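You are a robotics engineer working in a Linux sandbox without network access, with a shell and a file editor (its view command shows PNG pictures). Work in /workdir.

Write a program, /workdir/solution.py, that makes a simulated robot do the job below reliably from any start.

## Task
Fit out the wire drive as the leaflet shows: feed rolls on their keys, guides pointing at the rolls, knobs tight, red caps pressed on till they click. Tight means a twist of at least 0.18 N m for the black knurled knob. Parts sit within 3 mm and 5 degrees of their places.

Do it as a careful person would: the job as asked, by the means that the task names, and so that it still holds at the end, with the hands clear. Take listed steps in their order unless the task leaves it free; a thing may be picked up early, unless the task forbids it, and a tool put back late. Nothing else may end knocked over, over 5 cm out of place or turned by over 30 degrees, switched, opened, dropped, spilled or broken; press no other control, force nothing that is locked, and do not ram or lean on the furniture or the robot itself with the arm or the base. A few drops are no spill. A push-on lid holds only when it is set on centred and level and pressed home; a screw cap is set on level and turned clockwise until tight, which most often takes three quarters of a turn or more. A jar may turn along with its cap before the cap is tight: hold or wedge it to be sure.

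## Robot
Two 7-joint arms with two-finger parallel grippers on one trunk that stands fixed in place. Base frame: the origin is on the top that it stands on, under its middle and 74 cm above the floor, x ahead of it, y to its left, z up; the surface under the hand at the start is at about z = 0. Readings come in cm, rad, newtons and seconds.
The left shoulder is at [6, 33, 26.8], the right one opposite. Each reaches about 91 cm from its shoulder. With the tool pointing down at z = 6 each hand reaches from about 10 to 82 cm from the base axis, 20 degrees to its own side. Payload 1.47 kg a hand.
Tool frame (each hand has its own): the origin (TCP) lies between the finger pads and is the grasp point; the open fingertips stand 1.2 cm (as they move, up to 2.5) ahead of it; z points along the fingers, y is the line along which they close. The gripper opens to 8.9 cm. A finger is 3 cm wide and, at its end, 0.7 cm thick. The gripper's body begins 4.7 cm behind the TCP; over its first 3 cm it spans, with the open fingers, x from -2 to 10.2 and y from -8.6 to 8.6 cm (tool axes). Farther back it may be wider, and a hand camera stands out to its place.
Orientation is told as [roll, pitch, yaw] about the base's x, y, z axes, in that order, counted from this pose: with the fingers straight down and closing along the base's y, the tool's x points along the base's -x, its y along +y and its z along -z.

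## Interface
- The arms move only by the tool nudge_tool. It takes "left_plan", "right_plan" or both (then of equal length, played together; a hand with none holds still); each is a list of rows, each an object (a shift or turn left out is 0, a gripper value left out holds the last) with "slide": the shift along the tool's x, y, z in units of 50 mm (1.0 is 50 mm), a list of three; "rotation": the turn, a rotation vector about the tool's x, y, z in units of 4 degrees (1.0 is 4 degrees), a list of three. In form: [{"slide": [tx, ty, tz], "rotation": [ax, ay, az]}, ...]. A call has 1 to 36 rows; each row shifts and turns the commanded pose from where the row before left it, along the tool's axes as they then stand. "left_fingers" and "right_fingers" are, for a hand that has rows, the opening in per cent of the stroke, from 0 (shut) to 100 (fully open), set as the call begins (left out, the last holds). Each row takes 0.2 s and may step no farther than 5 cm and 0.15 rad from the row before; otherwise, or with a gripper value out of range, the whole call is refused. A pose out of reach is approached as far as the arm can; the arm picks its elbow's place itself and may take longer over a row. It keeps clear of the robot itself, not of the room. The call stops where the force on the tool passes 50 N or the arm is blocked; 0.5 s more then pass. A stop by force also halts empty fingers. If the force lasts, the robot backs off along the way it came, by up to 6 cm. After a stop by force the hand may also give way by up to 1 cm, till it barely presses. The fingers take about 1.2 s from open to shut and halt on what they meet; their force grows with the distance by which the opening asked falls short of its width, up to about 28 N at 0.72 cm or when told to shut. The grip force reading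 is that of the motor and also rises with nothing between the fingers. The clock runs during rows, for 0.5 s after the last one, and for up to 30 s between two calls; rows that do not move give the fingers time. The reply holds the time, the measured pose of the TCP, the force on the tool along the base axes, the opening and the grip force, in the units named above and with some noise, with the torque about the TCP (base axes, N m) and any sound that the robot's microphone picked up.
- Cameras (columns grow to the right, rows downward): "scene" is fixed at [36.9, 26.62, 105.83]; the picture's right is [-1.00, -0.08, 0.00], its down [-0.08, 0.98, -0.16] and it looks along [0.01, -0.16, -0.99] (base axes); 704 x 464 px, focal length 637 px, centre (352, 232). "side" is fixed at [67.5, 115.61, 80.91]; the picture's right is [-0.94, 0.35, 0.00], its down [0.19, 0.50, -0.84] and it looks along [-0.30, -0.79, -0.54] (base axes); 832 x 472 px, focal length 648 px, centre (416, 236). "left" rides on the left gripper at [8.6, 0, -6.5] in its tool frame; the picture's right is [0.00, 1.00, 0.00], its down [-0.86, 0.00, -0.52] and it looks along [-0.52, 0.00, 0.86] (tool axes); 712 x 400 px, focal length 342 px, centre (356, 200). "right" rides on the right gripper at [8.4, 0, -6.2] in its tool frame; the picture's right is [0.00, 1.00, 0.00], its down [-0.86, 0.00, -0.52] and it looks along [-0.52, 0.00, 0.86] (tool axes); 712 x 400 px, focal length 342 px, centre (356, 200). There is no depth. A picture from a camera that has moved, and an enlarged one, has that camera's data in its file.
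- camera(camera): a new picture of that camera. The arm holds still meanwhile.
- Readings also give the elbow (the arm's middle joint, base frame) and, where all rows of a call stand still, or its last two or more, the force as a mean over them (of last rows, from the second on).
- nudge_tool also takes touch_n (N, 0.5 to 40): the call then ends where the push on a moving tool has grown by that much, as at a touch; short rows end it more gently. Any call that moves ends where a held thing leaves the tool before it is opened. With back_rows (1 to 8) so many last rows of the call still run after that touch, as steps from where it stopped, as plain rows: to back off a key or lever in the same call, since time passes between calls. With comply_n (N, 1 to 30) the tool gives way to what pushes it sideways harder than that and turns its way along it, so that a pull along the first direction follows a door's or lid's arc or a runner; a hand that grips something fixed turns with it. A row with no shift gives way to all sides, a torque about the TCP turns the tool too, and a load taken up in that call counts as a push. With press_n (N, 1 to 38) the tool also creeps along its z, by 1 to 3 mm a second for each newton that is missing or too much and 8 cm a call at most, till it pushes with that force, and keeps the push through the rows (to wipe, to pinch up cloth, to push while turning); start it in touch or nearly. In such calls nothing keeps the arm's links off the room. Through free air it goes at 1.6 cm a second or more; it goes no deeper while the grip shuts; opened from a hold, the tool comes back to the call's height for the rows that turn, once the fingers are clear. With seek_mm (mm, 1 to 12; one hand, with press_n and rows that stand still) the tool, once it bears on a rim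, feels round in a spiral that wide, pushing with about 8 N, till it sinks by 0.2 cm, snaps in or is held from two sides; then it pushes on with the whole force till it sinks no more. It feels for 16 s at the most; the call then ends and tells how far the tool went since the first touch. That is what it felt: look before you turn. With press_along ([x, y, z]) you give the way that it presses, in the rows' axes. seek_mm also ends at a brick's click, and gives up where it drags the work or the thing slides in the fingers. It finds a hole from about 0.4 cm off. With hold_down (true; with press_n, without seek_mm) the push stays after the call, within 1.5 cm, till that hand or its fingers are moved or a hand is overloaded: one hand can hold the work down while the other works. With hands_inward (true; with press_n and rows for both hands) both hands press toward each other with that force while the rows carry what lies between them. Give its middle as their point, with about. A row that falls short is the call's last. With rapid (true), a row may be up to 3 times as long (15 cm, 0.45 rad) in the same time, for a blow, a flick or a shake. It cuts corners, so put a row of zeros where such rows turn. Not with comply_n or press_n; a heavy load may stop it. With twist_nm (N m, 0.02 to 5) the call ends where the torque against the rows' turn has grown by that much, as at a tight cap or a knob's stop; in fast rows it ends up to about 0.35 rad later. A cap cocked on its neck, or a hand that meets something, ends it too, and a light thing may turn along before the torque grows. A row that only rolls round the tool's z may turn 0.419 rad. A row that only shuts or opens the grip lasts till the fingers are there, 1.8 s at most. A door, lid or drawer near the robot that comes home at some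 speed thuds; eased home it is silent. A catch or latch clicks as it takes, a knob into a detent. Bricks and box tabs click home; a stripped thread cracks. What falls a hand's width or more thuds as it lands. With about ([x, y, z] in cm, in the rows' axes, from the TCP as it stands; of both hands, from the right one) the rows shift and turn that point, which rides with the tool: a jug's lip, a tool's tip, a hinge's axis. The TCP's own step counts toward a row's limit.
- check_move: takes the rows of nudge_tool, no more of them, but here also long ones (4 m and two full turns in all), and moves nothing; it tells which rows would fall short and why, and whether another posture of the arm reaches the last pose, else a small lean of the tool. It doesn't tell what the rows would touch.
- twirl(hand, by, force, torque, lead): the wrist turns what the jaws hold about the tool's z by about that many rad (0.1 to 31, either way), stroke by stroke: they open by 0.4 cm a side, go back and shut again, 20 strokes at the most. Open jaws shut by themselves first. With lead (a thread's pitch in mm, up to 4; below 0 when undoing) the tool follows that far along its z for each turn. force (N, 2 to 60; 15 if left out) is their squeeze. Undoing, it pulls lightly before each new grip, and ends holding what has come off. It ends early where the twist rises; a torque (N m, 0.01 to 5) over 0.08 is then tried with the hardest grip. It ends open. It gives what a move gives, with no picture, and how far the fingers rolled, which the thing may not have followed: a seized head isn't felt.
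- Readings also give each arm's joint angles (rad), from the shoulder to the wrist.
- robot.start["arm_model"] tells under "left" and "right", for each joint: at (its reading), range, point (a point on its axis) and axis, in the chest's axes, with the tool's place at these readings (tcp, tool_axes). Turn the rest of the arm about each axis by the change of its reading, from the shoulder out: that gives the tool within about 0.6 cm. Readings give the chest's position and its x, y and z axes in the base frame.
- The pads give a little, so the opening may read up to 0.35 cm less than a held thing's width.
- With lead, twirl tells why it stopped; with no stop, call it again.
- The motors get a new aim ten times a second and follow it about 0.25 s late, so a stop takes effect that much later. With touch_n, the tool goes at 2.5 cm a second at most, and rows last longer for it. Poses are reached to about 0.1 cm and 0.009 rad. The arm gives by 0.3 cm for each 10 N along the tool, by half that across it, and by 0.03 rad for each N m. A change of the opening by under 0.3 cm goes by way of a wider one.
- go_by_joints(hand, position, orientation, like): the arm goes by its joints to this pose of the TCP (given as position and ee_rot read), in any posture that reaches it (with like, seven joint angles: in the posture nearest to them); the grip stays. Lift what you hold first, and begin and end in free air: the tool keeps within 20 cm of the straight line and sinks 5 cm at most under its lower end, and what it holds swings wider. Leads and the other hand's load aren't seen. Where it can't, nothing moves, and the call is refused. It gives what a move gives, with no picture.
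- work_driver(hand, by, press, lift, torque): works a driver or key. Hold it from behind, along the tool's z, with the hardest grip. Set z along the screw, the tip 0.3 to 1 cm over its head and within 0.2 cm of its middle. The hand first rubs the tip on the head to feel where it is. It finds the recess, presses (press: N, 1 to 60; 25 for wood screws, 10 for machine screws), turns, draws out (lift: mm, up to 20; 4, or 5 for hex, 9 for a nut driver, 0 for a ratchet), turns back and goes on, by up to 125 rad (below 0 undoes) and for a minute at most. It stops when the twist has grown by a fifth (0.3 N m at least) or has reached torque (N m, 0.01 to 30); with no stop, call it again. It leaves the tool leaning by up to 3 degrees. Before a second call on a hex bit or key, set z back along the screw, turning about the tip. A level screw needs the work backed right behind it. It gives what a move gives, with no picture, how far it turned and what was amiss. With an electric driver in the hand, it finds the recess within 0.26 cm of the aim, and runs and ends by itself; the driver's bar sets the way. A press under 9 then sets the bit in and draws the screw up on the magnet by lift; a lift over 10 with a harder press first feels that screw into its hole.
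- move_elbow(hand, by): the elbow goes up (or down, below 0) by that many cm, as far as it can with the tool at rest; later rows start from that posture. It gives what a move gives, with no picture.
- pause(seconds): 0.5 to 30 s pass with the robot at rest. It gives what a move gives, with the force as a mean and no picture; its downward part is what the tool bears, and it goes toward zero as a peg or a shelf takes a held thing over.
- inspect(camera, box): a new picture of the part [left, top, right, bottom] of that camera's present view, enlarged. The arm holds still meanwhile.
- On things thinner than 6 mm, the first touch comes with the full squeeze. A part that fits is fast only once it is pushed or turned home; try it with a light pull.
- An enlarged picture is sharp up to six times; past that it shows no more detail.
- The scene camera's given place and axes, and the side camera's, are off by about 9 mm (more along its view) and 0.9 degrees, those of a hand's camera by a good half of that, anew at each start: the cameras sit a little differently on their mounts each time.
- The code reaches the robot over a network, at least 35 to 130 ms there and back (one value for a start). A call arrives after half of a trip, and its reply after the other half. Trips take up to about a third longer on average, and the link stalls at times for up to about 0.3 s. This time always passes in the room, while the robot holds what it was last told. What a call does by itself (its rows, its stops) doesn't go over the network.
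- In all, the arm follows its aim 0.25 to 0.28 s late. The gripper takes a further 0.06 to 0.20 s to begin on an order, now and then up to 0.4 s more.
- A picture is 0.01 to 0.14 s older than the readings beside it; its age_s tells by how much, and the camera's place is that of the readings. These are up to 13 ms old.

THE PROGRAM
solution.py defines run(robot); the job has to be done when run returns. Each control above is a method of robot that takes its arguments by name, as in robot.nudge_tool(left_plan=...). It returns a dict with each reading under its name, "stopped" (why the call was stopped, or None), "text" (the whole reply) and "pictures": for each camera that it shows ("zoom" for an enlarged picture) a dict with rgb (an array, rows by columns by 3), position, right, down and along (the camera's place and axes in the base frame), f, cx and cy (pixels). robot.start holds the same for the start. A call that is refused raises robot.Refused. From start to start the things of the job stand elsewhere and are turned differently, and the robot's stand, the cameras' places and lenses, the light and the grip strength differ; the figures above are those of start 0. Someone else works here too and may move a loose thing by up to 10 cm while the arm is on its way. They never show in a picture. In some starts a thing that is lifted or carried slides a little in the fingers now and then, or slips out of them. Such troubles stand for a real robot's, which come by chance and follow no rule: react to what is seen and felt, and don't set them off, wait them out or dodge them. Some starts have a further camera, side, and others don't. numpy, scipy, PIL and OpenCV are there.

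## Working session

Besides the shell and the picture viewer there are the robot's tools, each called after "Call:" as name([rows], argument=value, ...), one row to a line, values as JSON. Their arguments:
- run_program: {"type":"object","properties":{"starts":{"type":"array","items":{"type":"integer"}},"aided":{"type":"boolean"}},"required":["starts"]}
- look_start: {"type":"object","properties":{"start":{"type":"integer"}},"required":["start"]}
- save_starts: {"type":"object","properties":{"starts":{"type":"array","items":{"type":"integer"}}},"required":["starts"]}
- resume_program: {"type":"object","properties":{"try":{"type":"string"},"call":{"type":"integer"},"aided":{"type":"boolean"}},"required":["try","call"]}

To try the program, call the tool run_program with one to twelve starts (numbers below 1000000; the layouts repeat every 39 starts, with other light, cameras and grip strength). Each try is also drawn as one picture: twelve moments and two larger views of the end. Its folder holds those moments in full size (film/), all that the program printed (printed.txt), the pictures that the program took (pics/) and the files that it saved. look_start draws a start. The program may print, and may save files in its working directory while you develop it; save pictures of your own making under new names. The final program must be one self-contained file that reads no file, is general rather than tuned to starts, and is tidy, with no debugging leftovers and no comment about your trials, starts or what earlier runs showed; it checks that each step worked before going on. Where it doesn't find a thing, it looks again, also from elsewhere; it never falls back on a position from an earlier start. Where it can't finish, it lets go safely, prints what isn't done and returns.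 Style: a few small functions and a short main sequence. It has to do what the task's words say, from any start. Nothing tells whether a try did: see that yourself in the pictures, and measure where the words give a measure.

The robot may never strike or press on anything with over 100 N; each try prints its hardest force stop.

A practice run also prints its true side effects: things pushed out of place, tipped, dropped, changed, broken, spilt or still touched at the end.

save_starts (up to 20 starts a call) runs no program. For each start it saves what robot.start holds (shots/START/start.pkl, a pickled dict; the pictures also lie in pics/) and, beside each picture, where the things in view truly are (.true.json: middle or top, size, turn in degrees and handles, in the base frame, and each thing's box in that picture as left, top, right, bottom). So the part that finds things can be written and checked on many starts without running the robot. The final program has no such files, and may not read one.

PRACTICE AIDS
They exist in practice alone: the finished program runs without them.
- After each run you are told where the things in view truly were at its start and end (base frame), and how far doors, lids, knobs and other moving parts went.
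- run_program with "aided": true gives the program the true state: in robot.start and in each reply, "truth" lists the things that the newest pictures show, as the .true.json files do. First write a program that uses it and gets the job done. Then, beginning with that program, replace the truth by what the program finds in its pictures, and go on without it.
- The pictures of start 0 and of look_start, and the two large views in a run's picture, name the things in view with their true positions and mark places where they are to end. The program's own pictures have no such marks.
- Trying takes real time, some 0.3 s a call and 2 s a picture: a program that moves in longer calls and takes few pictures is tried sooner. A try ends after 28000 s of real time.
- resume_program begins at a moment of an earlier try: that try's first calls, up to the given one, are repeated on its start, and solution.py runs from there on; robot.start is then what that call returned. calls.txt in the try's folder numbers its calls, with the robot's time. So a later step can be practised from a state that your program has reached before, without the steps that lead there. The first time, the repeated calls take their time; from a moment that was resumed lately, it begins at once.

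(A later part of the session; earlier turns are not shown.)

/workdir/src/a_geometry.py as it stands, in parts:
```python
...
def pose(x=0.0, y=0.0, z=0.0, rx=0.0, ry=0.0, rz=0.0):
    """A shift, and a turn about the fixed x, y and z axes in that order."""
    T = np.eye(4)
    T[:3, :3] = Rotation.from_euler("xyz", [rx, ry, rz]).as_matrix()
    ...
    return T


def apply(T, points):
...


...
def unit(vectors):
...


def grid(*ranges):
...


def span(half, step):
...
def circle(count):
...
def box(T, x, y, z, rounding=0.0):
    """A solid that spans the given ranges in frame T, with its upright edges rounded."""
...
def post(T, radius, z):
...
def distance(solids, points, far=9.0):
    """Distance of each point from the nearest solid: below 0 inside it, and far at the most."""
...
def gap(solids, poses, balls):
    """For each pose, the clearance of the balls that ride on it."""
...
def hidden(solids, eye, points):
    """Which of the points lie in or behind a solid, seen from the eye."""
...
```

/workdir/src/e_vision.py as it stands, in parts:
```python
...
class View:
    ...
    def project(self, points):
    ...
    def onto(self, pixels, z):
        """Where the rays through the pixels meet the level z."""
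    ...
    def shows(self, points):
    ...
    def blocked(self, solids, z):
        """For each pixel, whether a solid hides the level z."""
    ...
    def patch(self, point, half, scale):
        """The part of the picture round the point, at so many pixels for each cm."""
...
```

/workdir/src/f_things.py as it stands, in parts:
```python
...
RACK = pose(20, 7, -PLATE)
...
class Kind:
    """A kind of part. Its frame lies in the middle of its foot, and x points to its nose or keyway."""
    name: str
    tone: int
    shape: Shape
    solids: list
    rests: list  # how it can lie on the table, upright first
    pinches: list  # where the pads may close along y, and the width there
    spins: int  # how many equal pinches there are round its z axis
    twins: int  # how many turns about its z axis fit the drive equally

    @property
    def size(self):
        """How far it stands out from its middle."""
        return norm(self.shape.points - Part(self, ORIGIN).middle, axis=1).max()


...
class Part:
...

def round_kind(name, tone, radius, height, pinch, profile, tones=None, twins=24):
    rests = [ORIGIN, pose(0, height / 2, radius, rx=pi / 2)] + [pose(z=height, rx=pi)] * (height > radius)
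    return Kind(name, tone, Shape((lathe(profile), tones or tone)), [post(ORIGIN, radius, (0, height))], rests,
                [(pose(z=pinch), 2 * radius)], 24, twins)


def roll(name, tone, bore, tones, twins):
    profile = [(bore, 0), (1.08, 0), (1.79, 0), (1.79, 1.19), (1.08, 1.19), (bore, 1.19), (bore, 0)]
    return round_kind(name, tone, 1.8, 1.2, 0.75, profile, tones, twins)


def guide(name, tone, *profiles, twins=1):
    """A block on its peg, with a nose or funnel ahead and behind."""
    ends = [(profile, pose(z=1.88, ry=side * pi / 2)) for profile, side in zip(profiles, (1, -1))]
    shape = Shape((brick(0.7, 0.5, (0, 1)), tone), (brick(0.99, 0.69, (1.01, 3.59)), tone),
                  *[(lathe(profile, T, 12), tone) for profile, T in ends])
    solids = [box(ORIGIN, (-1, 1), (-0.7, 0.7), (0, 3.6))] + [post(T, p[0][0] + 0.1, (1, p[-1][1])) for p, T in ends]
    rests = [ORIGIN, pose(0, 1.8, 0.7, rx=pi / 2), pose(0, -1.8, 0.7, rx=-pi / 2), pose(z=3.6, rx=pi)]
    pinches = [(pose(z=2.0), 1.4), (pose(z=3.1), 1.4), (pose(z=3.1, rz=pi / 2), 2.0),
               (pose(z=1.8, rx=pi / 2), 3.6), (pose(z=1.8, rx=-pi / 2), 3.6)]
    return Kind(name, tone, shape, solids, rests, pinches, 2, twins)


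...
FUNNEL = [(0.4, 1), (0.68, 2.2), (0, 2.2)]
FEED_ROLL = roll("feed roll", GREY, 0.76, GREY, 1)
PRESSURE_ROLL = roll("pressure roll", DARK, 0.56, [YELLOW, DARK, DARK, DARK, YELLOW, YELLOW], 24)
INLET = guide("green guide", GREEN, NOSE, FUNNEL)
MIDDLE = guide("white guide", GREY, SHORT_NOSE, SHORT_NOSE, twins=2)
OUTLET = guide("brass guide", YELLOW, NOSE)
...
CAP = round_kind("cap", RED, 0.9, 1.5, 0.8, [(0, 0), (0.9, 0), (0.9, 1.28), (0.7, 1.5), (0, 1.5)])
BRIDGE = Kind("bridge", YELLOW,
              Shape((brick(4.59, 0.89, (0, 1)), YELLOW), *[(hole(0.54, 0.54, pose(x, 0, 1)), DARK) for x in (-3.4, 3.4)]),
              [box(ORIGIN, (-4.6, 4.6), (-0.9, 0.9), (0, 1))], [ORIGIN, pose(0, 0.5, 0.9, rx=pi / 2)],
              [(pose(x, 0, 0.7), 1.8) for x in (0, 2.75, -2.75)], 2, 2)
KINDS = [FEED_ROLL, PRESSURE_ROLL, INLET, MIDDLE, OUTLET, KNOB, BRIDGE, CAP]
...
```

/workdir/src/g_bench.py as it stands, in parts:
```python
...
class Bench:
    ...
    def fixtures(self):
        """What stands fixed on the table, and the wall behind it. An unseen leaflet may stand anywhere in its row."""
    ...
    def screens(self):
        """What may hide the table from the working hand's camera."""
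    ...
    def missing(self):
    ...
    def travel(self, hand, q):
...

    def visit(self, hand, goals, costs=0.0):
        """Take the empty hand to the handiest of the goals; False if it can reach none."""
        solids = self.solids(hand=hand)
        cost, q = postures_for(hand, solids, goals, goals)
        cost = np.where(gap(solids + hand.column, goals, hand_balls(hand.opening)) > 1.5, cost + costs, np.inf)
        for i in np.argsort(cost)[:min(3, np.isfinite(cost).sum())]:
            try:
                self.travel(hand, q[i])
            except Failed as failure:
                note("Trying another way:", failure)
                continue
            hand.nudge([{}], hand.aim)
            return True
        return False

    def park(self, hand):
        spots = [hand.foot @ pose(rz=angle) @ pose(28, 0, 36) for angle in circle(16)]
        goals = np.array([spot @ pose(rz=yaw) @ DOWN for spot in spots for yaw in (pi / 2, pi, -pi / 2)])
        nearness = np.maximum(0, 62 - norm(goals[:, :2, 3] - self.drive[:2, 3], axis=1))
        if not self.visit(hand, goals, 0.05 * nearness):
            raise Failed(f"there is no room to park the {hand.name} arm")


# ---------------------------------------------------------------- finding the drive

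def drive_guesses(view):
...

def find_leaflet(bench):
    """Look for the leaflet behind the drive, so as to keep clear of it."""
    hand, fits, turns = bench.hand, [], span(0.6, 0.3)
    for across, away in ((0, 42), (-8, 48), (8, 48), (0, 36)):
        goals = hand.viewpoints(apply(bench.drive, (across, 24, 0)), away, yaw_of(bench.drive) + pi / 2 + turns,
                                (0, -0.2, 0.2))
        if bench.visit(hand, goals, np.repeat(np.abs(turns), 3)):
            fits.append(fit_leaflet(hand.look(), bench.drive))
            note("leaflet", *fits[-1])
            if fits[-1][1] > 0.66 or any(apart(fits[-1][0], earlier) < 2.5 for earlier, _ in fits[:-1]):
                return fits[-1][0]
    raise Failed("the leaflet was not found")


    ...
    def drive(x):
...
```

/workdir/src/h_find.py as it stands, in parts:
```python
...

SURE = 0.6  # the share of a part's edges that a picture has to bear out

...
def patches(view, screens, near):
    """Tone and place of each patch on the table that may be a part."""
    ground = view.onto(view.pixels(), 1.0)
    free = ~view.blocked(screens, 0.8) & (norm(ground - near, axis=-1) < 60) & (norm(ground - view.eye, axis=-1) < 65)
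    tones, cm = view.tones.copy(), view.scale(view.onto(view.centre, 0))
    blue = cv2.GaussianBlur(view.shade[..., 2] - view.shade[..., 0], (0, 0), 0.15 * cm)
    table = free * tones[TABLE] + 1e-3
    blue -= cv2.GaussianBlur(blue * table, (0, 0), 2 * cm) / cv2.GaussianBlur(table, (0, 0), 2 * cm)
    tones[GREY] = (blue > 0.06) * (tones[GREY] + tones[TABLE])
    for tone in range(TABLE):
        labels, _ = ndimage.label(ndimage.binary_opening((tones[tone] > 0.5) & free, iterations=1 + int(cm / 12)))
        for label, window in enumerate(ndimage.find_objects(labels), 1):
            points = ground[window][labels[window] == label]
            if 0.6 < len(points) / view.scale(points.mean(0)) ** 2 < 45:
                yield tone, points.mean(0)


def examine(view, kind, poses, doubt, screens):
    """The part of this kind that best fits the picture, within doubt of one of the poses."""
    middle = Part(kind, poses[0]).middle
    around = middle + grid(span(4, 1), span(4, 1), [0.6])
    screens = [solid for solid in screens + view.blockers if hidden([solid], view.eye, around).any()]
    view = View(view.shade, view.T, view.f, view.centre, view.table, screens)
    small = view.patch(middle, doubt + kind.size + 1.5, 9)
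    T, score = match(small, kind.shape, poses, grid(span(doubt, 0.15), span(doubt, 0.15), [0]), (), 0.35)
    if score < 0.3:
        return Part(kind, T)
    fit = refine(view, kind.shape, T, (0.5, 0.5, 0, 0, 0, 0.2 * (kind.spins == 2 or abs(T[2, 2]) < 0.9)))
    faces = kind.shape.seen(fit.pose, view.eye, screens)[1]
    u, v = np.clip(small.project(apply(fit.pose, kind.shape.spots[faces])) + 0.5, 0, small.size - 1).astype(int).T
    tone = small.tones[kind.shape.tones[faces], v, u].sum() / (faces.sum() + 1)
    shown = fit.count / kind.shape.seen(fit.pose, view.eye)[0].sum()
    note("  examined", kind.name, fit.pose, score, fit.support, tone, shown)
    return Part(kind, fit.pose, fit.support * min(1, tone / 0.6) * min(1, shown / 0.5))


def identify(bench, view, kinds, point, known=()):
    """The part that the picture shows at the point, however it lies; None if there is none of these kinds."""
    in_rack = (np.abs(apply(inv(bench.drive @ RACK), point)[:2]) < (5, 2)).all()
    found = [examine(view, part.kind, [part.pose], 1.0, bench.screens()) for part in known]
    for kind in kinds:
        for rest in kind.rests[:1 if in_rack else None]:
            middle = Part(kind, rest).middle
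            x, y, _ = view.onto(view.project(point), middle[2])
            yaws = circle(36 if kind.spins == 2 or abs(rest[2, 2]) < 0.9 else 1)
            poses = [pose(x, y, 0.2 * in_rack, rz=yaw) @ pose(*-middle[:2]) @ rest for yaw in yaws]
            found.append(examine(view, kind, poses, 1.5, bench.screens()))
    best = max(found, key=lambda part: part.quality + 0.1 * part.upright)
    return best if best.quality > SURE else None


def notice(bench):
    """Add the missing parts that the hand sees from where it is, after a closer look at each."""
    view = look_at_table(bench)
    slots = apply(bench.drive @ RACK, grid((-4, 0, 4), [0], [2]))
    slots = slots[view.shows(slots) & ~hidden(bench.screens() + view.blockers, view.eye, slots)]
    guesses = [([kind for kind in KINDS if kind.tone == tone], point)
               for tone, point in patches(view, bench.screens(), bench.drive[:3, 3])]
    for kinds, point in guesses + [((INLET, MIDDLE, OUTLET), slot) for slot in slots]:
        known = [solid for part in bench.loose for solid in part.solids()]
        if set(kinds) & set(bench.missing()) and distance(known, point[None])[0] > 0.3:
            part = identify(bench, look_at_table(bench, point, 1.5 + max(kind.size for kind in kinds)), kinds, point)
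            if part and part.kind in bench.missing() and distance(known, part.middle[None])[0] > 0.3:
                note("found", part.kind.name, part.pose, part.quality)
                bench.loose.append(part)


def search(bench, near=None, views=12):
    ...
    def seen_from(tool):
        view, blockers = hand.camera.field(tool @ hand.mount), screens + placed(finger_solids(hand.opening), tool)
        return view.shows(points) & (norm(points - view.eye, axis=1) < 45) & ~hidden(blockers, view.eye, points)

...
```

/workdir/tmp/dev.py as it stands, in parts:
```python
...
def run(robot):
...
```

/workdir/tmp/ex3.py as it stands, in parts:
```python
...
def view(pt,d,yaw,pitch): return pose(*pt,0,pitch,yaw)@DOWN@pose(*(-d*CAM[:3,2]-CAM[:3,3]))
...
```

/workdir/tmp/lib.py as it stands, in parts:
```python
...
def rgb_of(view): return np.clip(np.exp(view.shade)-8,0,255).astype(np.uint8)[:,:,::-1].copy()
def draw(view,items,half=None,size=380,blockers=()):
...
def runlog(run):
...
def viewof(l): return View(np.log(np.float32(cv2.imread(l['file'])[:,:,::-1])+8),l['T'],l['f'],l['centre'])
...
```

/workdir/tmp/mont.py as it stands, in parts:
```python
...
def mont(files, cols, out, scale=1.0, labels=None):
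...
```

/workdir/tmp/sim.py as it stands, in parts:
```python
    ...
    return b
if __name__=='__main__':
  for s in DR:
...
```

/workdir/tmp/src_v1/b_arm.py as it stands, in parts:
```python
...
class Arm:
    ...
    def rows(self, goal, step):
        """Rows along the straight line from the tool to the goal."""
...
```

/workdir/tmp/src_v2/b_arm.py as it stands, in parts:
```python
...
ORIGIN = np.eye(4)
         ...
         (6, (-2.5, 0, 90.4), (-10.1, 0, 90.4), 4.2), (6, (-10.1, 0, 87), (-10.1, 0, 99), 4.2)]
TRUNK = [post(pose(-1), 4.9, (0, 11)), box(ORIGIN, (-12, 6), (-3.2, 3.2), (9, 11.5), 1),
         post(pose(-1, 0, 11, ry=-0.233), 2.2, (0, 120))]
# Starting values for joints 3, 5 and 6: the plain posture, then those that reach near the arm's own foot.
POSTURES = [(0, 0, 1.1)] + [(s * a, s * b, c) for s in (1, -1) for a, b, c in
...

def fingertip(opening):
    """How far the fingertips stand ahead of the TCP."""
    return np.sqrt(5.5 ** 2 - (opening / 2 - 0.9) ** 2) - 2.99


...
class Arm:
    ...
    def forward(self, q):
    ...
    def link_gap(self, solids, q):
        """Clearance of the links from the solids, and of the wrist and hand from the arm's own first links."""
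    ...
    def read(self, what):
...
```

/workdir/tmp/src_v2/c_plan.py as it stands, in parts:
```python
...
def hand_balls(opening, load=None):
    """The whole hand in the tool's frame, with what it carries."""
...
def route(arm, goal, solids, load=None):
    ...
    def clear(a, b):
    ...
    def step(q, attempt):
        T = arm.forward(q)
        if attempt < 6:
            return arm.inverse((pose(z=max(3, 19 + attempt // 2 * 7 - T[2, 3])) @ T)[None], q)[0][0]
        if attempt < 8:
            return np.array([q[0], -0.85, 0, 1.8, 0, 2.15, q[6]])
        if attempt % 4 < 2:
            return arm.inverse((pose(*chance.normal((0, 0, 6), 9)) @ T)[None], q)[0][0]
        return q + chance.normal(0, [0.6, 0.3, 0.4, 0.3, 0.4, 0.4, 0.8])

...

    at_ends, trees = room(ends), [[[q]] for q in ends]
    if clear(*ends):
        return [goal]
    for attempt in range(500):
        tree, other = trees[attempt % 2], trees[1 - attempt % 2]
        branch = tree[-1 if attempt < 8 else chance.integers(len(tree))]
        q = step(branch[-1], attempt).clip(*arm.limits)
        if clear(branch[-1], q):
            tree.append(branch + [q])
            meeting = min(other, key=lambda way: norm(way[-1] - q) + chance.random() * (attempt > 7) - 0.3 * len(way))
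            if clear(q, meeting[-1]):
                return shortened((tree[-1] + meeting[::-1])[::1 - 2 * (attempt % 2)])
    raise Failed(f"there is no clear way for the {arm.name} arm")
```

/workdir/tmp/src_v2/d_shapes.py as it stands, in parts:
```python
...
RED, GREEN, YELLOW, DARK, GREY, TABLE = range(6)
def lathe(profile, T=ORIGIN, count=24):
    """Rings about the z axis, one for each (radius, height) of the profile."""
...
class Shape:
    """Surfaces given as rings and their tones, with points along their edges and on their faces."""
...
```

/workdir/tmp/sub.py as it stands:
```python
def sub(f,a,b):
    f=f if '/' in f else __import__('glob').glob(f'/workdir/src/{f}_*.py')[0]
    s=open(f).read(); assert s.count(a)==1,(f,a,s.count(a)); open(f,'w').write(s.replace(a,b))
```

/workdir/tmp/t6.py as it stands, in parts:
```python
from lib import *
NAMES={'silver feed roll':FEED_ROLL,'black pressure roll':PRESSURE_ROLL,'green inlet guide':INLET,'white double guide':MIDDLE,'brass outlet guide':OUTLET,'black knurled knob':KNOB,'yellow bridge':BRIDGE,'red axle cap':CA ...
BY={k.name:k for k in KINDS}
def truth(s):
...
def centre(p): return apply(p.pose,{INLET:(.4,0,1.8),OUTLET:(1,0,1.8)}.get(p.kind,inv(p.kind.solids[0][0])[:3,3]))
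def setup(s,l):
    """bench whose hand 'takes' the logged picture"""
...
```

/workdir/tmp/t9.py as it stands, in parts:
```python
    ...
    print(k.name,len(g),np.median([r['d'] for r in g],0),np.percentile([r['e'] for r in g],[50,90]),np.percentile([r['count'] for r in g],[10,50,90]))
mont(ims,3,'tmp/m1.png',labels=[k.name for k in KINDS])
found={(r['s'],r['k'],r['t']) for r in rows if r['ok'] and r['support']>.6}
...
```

View /workdir/runs/014_start4/film.png

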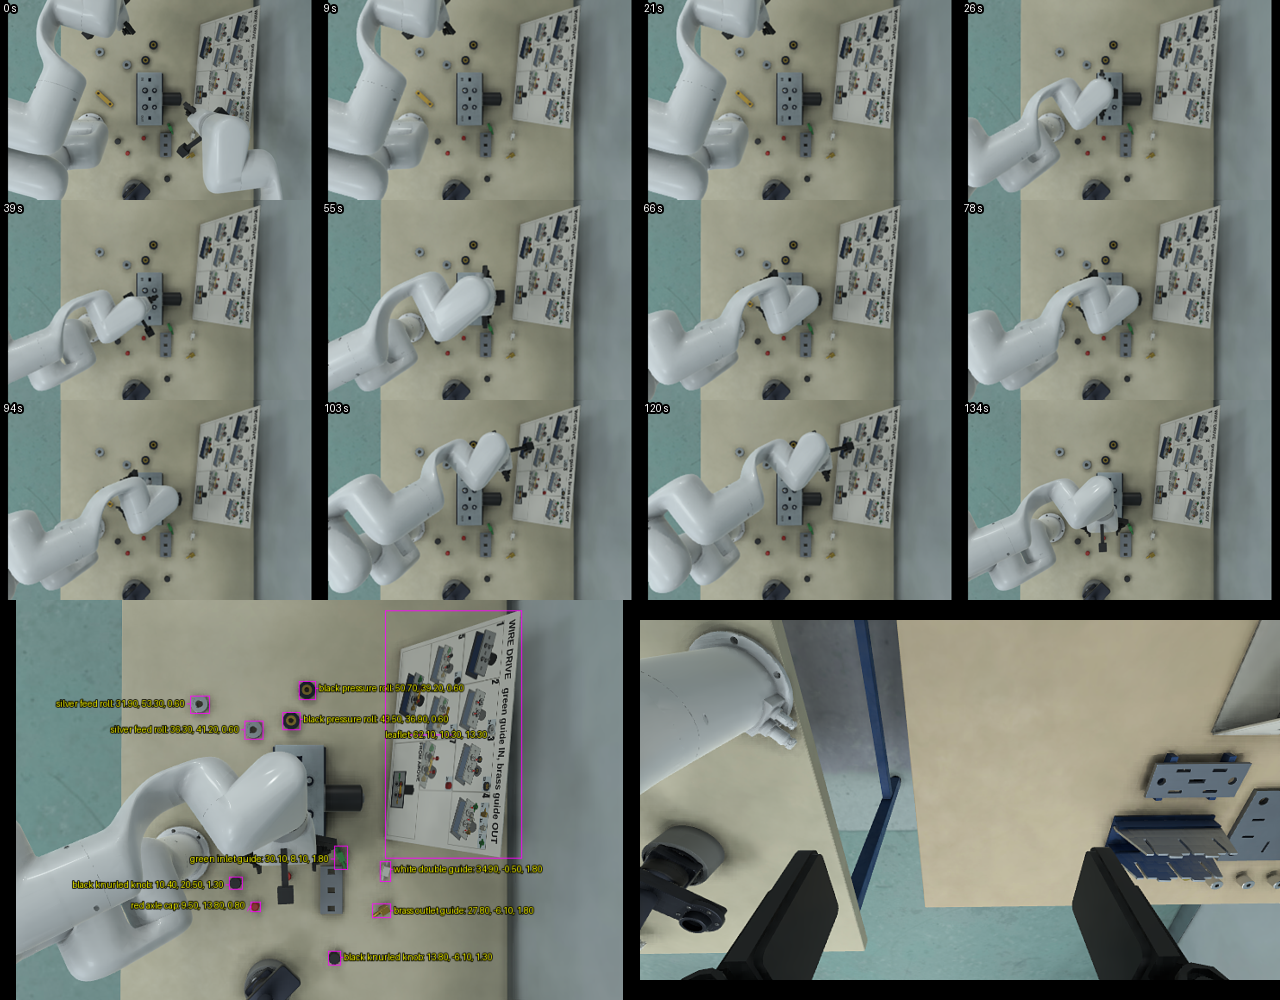

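```bash
cd /workdir; export OMP_NUM_THREADS=1; python3 - <<'E'
import sys; sys.path.insert(0,'tmp')
from sub import sub
sub('b','TRUNK = [post(pose(-1), 4.9, (0, 11)), box(','TRUNK = [post(ORIGIN, 5.05, (0, 5)), post(pose(-1), 4.9, (5, 11)),\n         box(')
sub('b',', 1),\n         post(pose(-1, 0, 11',', 1), post(pose(-1, 0, 11')
sub('b','''

def fingertip(''','''FOLDED = -0.6, 0, 1.3, 0, 2.5  # joints 2 to 6 with the hand drawn in above the arm's foot


def fingertip(''')
sub('c','np.array([q[0], -0.85, 0, 1.8, 0, 2.15, q[6]])','np.array([q[0], *FOLDED, q[6]])')
sub('c','''        if clear(branch[-1], q):
''','''        if (arm.forward(q)[2, 2:] < (0.2, 70)).all() and clear(branch[-1], q):
''')
s=open('src/g_bench.py').read()
a=s.index('    def park(self, hand):'); b=s.index('# ---------------------------------------------------------------- finding the drive')
s=s[:a]+'''    def park(self, hand):
        """Fold the arm up over its foot, side on to the drive if there is room for that."""
        q, solids = np.array([[turn, *FOLDED, hand.q[6]] for turn in span(2.8, 0.1)]), self.solids(hand=hand)
        tools = hand.forward(q)
        room = np.minimum(hand.link_gap(solids, q), gap(solids, tools, hand_balls(hand.opening)))
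        facing = unit(tools[:, :2, 3] - hand.foot[:2, 3]) @ unit(self.drive[:2, 3] - hand.foot[:2, 3])
        self.travel(hand, q[np.argmin(np.abs(facing) + 0.2 * np.abs(q[:, 0] - hand.q[0]) - np.minimum(room, 2.5))])


'''+s[b:]
# visit is only for the working hand now
s=s.replace('''    def visit(self, hand, goals, costs=0.0):
        """Take the empty hand to the handiest of the goals; False if it can reach none."""
        solids = self.solids(hand=hand)
''','''    def visit(self, goals, costs=0.0):
        """Take the empty hand to the handiest of the goals; False if it can reach none."""
        hand, solids = self.hand, self.solids()
''').replace('bench.visit(hand, ','bench.visit(')
open('src/g_bench.py','w').write(s)
sub('h','bench.visit(hand, ','bench.visit(')
sub('h','view.blocked(screens, 0.8)','view.blocked(screens, 0.4)')
sub('h','''    slots = apply(bench.drive @ RACK, grid((-4, 0, 4), [0], [2]))
    slots = slots[view.shows(slots) & ~hidden(bench.screens() + view.blockers, view.eye, slots)]
    guesses = [([kind for kind in KINDS if kind.tone == tone], point)
               for tone, point in patches(view, bench.screens(), bench.drive[:3, 3])]
    for kinds, point in guesses + [((INLET, MIDDLE, OUTLET), slot) for slot in slots]:
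        known = [solid for part in bench.loose for solid in part.solids()]
        if set(kinds) & set(bench.missing()) and distance(known, point[None])[0] > 0.3:
''','''    guesses = [([kind for kind in KINDS if (kind.shape.tones == tone).mean() > 0.1], point)
               for tone, point in patches(view, bench.screens(), bench.drive[:3, 3])]
    guesses += [((INLET, MIDDLE, OUTLET), slot) for slot in apply(bench.drive @ RACK, grid((-4, 0, 4), [0], [2]))]
    for kinds, point in guesses:
        known = [solid for part in bench.loose for solid in part.solids()]
        if (set(kinds) & set(bench.missing()) and distance(known, point[None])[0] > 0.3
                and in_sight(view, bench.screens(), point)):
''')
sub('h','''def notice(bench):''','''def in_sight(view, screens, points):
    """Whether a part at each of the points would lie wholly in the picture, with its middle in the clear."""
    around = points[..., None, :] + grid((-2.5, 2.5), (-2.5, 2.5), [1])
    return view.shows(around).all(-1) & ~hidden(screens + view.blockers, view.eye, points)


def notice(bench):''')
sub('h','''        return view.shows(points) & (norm(points - view.eye, axis=1) < 45) & ~hidden(blockers, view.eye, points)''',
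'''        return in_sight(view, blockers, points) & (norm(points - view.eye, axis=1) < 45)''')
sub('h','''            if part and part.kind in bench.missing() and''','''            if part and part.kind in bench.missing() and''')
# the tone field of a kind is no longer needed
sub('f','    tone: int\n','')
sub('f','return Kind(name, tone, Shape((lathe(profile), tones or tone)), [post(ORIGIN, radius, (0, height))], rests,','return Kind(name, Shape((lathe(profile), tones)), [post(ORIGIN, radius, (0, height))], rests,')
sub('f','def round_kind(name, tone, radius, height, pinch, profile, tones=None, twins=24):','def round_kind(name, tones, radius, height, pinch, profile, twins=24):')
sub('f','def roll(name, tone, bore, tones, twins):','def roll(name, tones, bore, twins):')
sub('f','round_kind(name, tone, 1.8, 1.2, 0.75, profile, tones, twins)','round_kind(name, tones, 1.8, 1.2, 0.75, profile, twins)')
sub('f','roll("feed roll", GREY, 0.76, GREY, 1)','roll("feed roll", GREY, 0.76, 1)')
sub('f','roll("pressure roll", DARK, 0.56, [YELLOW, DARK, DARK, DARK, YELLOW, YELLOW], 24)','roll("pressure roll", [YELLOW, DARK, DARK, DARK, YELLOW, YELLOW], 0.56, 24)')
sub('f','return Kind(name, tone, shape,','return Kind(name, shape,')
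sub('f','BRIDGE = Kind("bridge", YELLOW,\n','BRIDGE = Kind("bridge",\n')
E
cat > tmp/t13.py <<'E'
# replay the logged zooms through identify
from t6 import *
import lib
from multiprocessing import Pool
def work(run):
    s=int(run.split('start')[1]); L=runlog(run); TT=[t for t in truth(s) if t['name'] in NAMES]; rows=[]; N=[]
    lib.note=lambda *a:N.append(a)
    for l in L:
        if l['tag']!='notice': continue
        b,v=setup(s,l)
        if l['point'] is None: wide=v; P=list(patches(v,b.screens(),b.drive[:3,3])); rows.append(('P',len(P))); continue
        pt=l['point']; slot=abs(pt[2]-2)<.01
        if not in_sight(wide,b.screens(),pt): continue
        if slot: kinds=(INLET,MIDDLE,OUTLET)
        else:
            tone,m=min(P,key=lambda p:norm(p[1]-pt))
            if norm(m-pt)>.7: continue
            kinds=[k for k in KINDS if (k.shape.tones==tone).mean()>.1]
        N.clear(); p=identify(b,v,kinds,pt)
        t=min(TT,key=lambda t:norm(pt-t['centre'])); real=norm(pt-t['centre'])<2.2 and NAMES[t['name']] in kinds
        ok=p and min(norm(centre(p)-t['centre']) for t in TT if NAMES[t['name']] is p.kind)<.5
        rows.append((s,l['k'],'ok' if ok else 'FALSE' if p else 'MISS' if real else 'none',p and p.kind.name,p and round(p.quality,2),t['name'] if real else None,[(n[1],np.round(n[3:],2).tolist()) for n in sorted(N,key=lambda n:-n[4])[:2]],p and p.pose))
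    return rows
if __name__=='__main__':
    print({k.name:np.bincount(k.shape.tones,minlength=5).tolist() for k in (PRESSURE_ROLL,BRIDGE)})
    with Pool(2) as p: R=sum(p.map(work,sys.argv[1:],1),[])
    print([r[1] for r in R if r[0]=='P']); R=[r for r in R if r[0]!='P']
    print(Counter(r[2] for r in R)); ims=[];labs=[]
    for r in R:
        if r[2] in('FALSE','MISS') or r[2]=='ok' and r[4]<.72:
            print(*r[:-1]); run=[x for x in sys.argv[1:] if x.endswith(f'start{r[0]}')][0]; l=runlog(run)[r[1]]; b,v=setup(r[0],l)
            ims.append(draw(v,[(BY[r[3]].shape,r[-1])],4,220) if r[3] else rgb_of(v.patch(l['point'],4,27.5))); labs.append(f"{r[0]} {r[1]} {r[2]} {r[3]}")
    mont(ims,6,'tmp/m1.png',1,labs)
E
time python3 tmp/t13.py $(cd runs; ls -d 014_*)
```

```text
{'pressure roll': [0, 0, 71, 129, 0], 'bridge': [0, 0, 197, 3, 0]}
[14, 11, 15, 15, 10, 16, 10, 13, 9, 6, 14, 14, 14, 4, 6, 10, 18, 8, 8, 14, 7, 12, 11, 16, 13, 12, 13, 11, 14, 13, 14]
Counter({'ok': 63, 'none': 53, 'MISS': 6, 'FALSE': 2})
2 33 MISS None None black pressure roll [('pressure roll', [0.54, 0.78, 0.54, 0.42]), ('knob', [0.64, 0.77, 0.95, 0.36])]
2 54 FALSE knob 0.62 None [('pressure roll', [0.36, 0.9, 0.87, 0.24]), ('knob', [0.52, 0.62, 0.69, 1.0])]
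30 10 MISS None None yellow bridge [('bridge', [0.7, 0.59, 0.97, 1.0]), ('pressure roll', [0.49, 0.57, 0.38, 1.0])]
30 38 MISS None None yellow bridge [('bridge', [0.75, 0.58, 0.99, 1.0]), ('bridge', [0.66, 0.45, 0.99, 1.0])]
30 44 MISS None None yellow bridge [('bridge', [0.74, 0.55, 0.99, 1.0]), ('bridge', [0.68, 0.42, 0.99, 1.0])]
30 53 FALSE brass guide 0.64 None [('brass guide', [0.6, 0.64, 0.86, 0.64]), ('brass guide', [0.48, 0.53, 0.97, 0.61])]
30 55 MISS None None yellow bridge [('pressure roll', [0.5, 0.78, 0.27, 1.0]), ('brass guide', [0.68, 0.51, 0.94, 1.0])]
4 15 ok knob 0.71 black knurled knob [('knob', [0.74, 0.71, 0.9, 1.0]), ('knob', [0.68, 0.61, 0.91, 1.0])]
4 17 MISS None None black pressure roll [('pressure roll', [0.47, 0.97, 0.84, 0.25]), ('knob', [0.57, 0.67, 0.75, 0.34])]
real	3m15.518s
user	5m54.359s
sys	0m1.372s
```

View /workdir/tmp/m1.png

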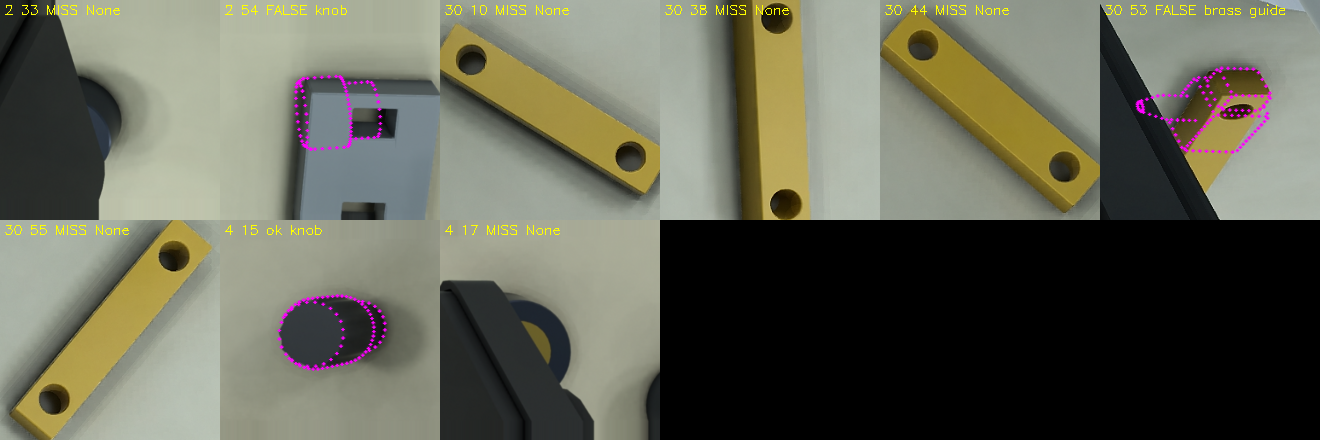

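```bash
cd /workdir; export OMP_NUM_THREADS=1; python3 - <<'E'
import sys; sys.path.insert(0,'tmp')
from sub import sub
s=open('src/h_find.py').read()
a=s.index('def identify('); b=s.index('def in_sight(')
s=s[:a]+'''def identify(bench, view, kinds, point):
    """The part of one of these kinds that best fits the picture at the point, upright or lying."""
    in_rack, found = (np.abs(apply(inv(bench.drive @ RACK), point)[:2]) < (5, 2)).all(), []
    for lying in range(1 if in_rack else 2):
        for kind in kinds:
            for rest in kind.rests[1:] if lying else kind.rests[:1]:
                middle = Part(kind, rest).middle
                x, y, _ = view.onto(view.project(point), middle[2])
                yaws = circle(1 if kind.spins > 2 and abs(rest[2, 2]) > 0.9 else int(15 * kind.size))
                poses = [pose(x, y, 0.2 * in_rack, rz=yaw) @ pose(*-middle[:2]) @ rest for yaw in yaws]
                found.append(examine(view, kind, poses, 1.5, bench.screens()))
                found[-1].quality -= 0.07 * lying
        if max(part.quality for part in found) > 0.85:
            break
    return max(found, key=lambda part: part.quality)


'''+s[b:]
open('src/h_find.py','w').write(s)
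sub('h','SURE = 0.6 ','SURE = 0.63 ')
sub('h','min(1, shown / 0.5)','min(1, shown / 0.65)')
sub('h','if part and part.kind in bench.missing() and','if part.quality > SURE and part.kind in bench.missing() and')
sub('h','''(0.5, 0.5, 0, 0, 0, 0.2 * (kind.spins == 2 or abs(T[2, 2]) < 0.9)))''','''(0.5, 0.5, 0, 0, 0, 0.2 * (kind.spins == 2 or abs(T[2, 2]) < 0.9)),
                 reaches=(0.3, 0.2, 0.1, 0.06))''')
sub('/workdir/tmp/t13.py','p=identify(b,v,kinds,pt)','p=identify(b,v,kinds,pt); p=p if p.quality>SURE else None')
E
cat > tmp/t12.py <<'E'
from t6 import *
ims=[];labs=[]
for s,name,n in ((2,'green inlet guide',0),(9,'green inlet guide',0),(18,'black pressure roll',(42.5,21.2)),(31,'black pressure roll',(25.9,1.1))):
    L=runlog(f'014_start{s}'); c=[t['centre'] for t in truth(s) if t['name']==name and (not n or tuple(t['centre'][:2])==n)][0]
    V=[viewof(l) for l in L if l['tag'] in('notice','find_leaflet') and l['point'] is None]
    V=sorted(V,key=lambda v:hidden(setup(s,L[-1])[0].fixtures(),v.eye,np.array([c]))[0]*1e3+norm(v.project(np.array(c))-v.size*[.5,.4]))
    for v in V[:2]: ims.append(rgb_of(v.patch(np.array(c),11,15))); labs.append(s)
mont(ims,4,'tmp/m2.png',1,labs)
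E
python3 tmp/t12.py; time python3 tmp/t13.py $(cd runs; ls -d 014_*)
```

```text
{'pressure roll': [0, 0, 71, 129, 0], 'bridge': [0, 0, 197, 3, 0]}
[14, 11, 15, 15, 10, 16, 10, 13, 9, 6, 14, 14, 14, 4, 6, 10, 18, 8, 8, 14, 7, 12, 11, 16, 13, 12, 13, 11, 14, 13, 14]
Counter({'ok': 67, 'none': 55, 'MISS': 2})
2 33 MISS None None black pressure roll [('pressure roll', [0.41, 0.96, 0.92, 0.2]), ('knob', [0.64, 0.77, 0.93, 0.36])]
30 23 ok feed roll 0.7 silver feed roll [('feed roll', [0.64, 0.7, 0.75, 1.0]), ('feed roll', [0.58, 0.51, 0.77, 1.0])]
30 38 ok bridge 0.7 yellow bridge [('bridge', [0.69, 0.74, 0.99, 1.0]), ('bridge', [0.86, 0.7, 0.99, 1.0])]
4 15 ok knob 0.71 black knurled knob [('knob', [0.74, 0.71, 0.9, 1.0]), ('knob', [0.68, 0.54, 0.91, 1.0])]
4 17 MISS None None black pressure roll [('pressure roll', [0.47, 0.97, 0.84, 0.25]), ('knob', [0.57, 0.59, 0.75, 0.34])]
real	2m1.560s
user	3m43.548s
sys	0m1.109s
```

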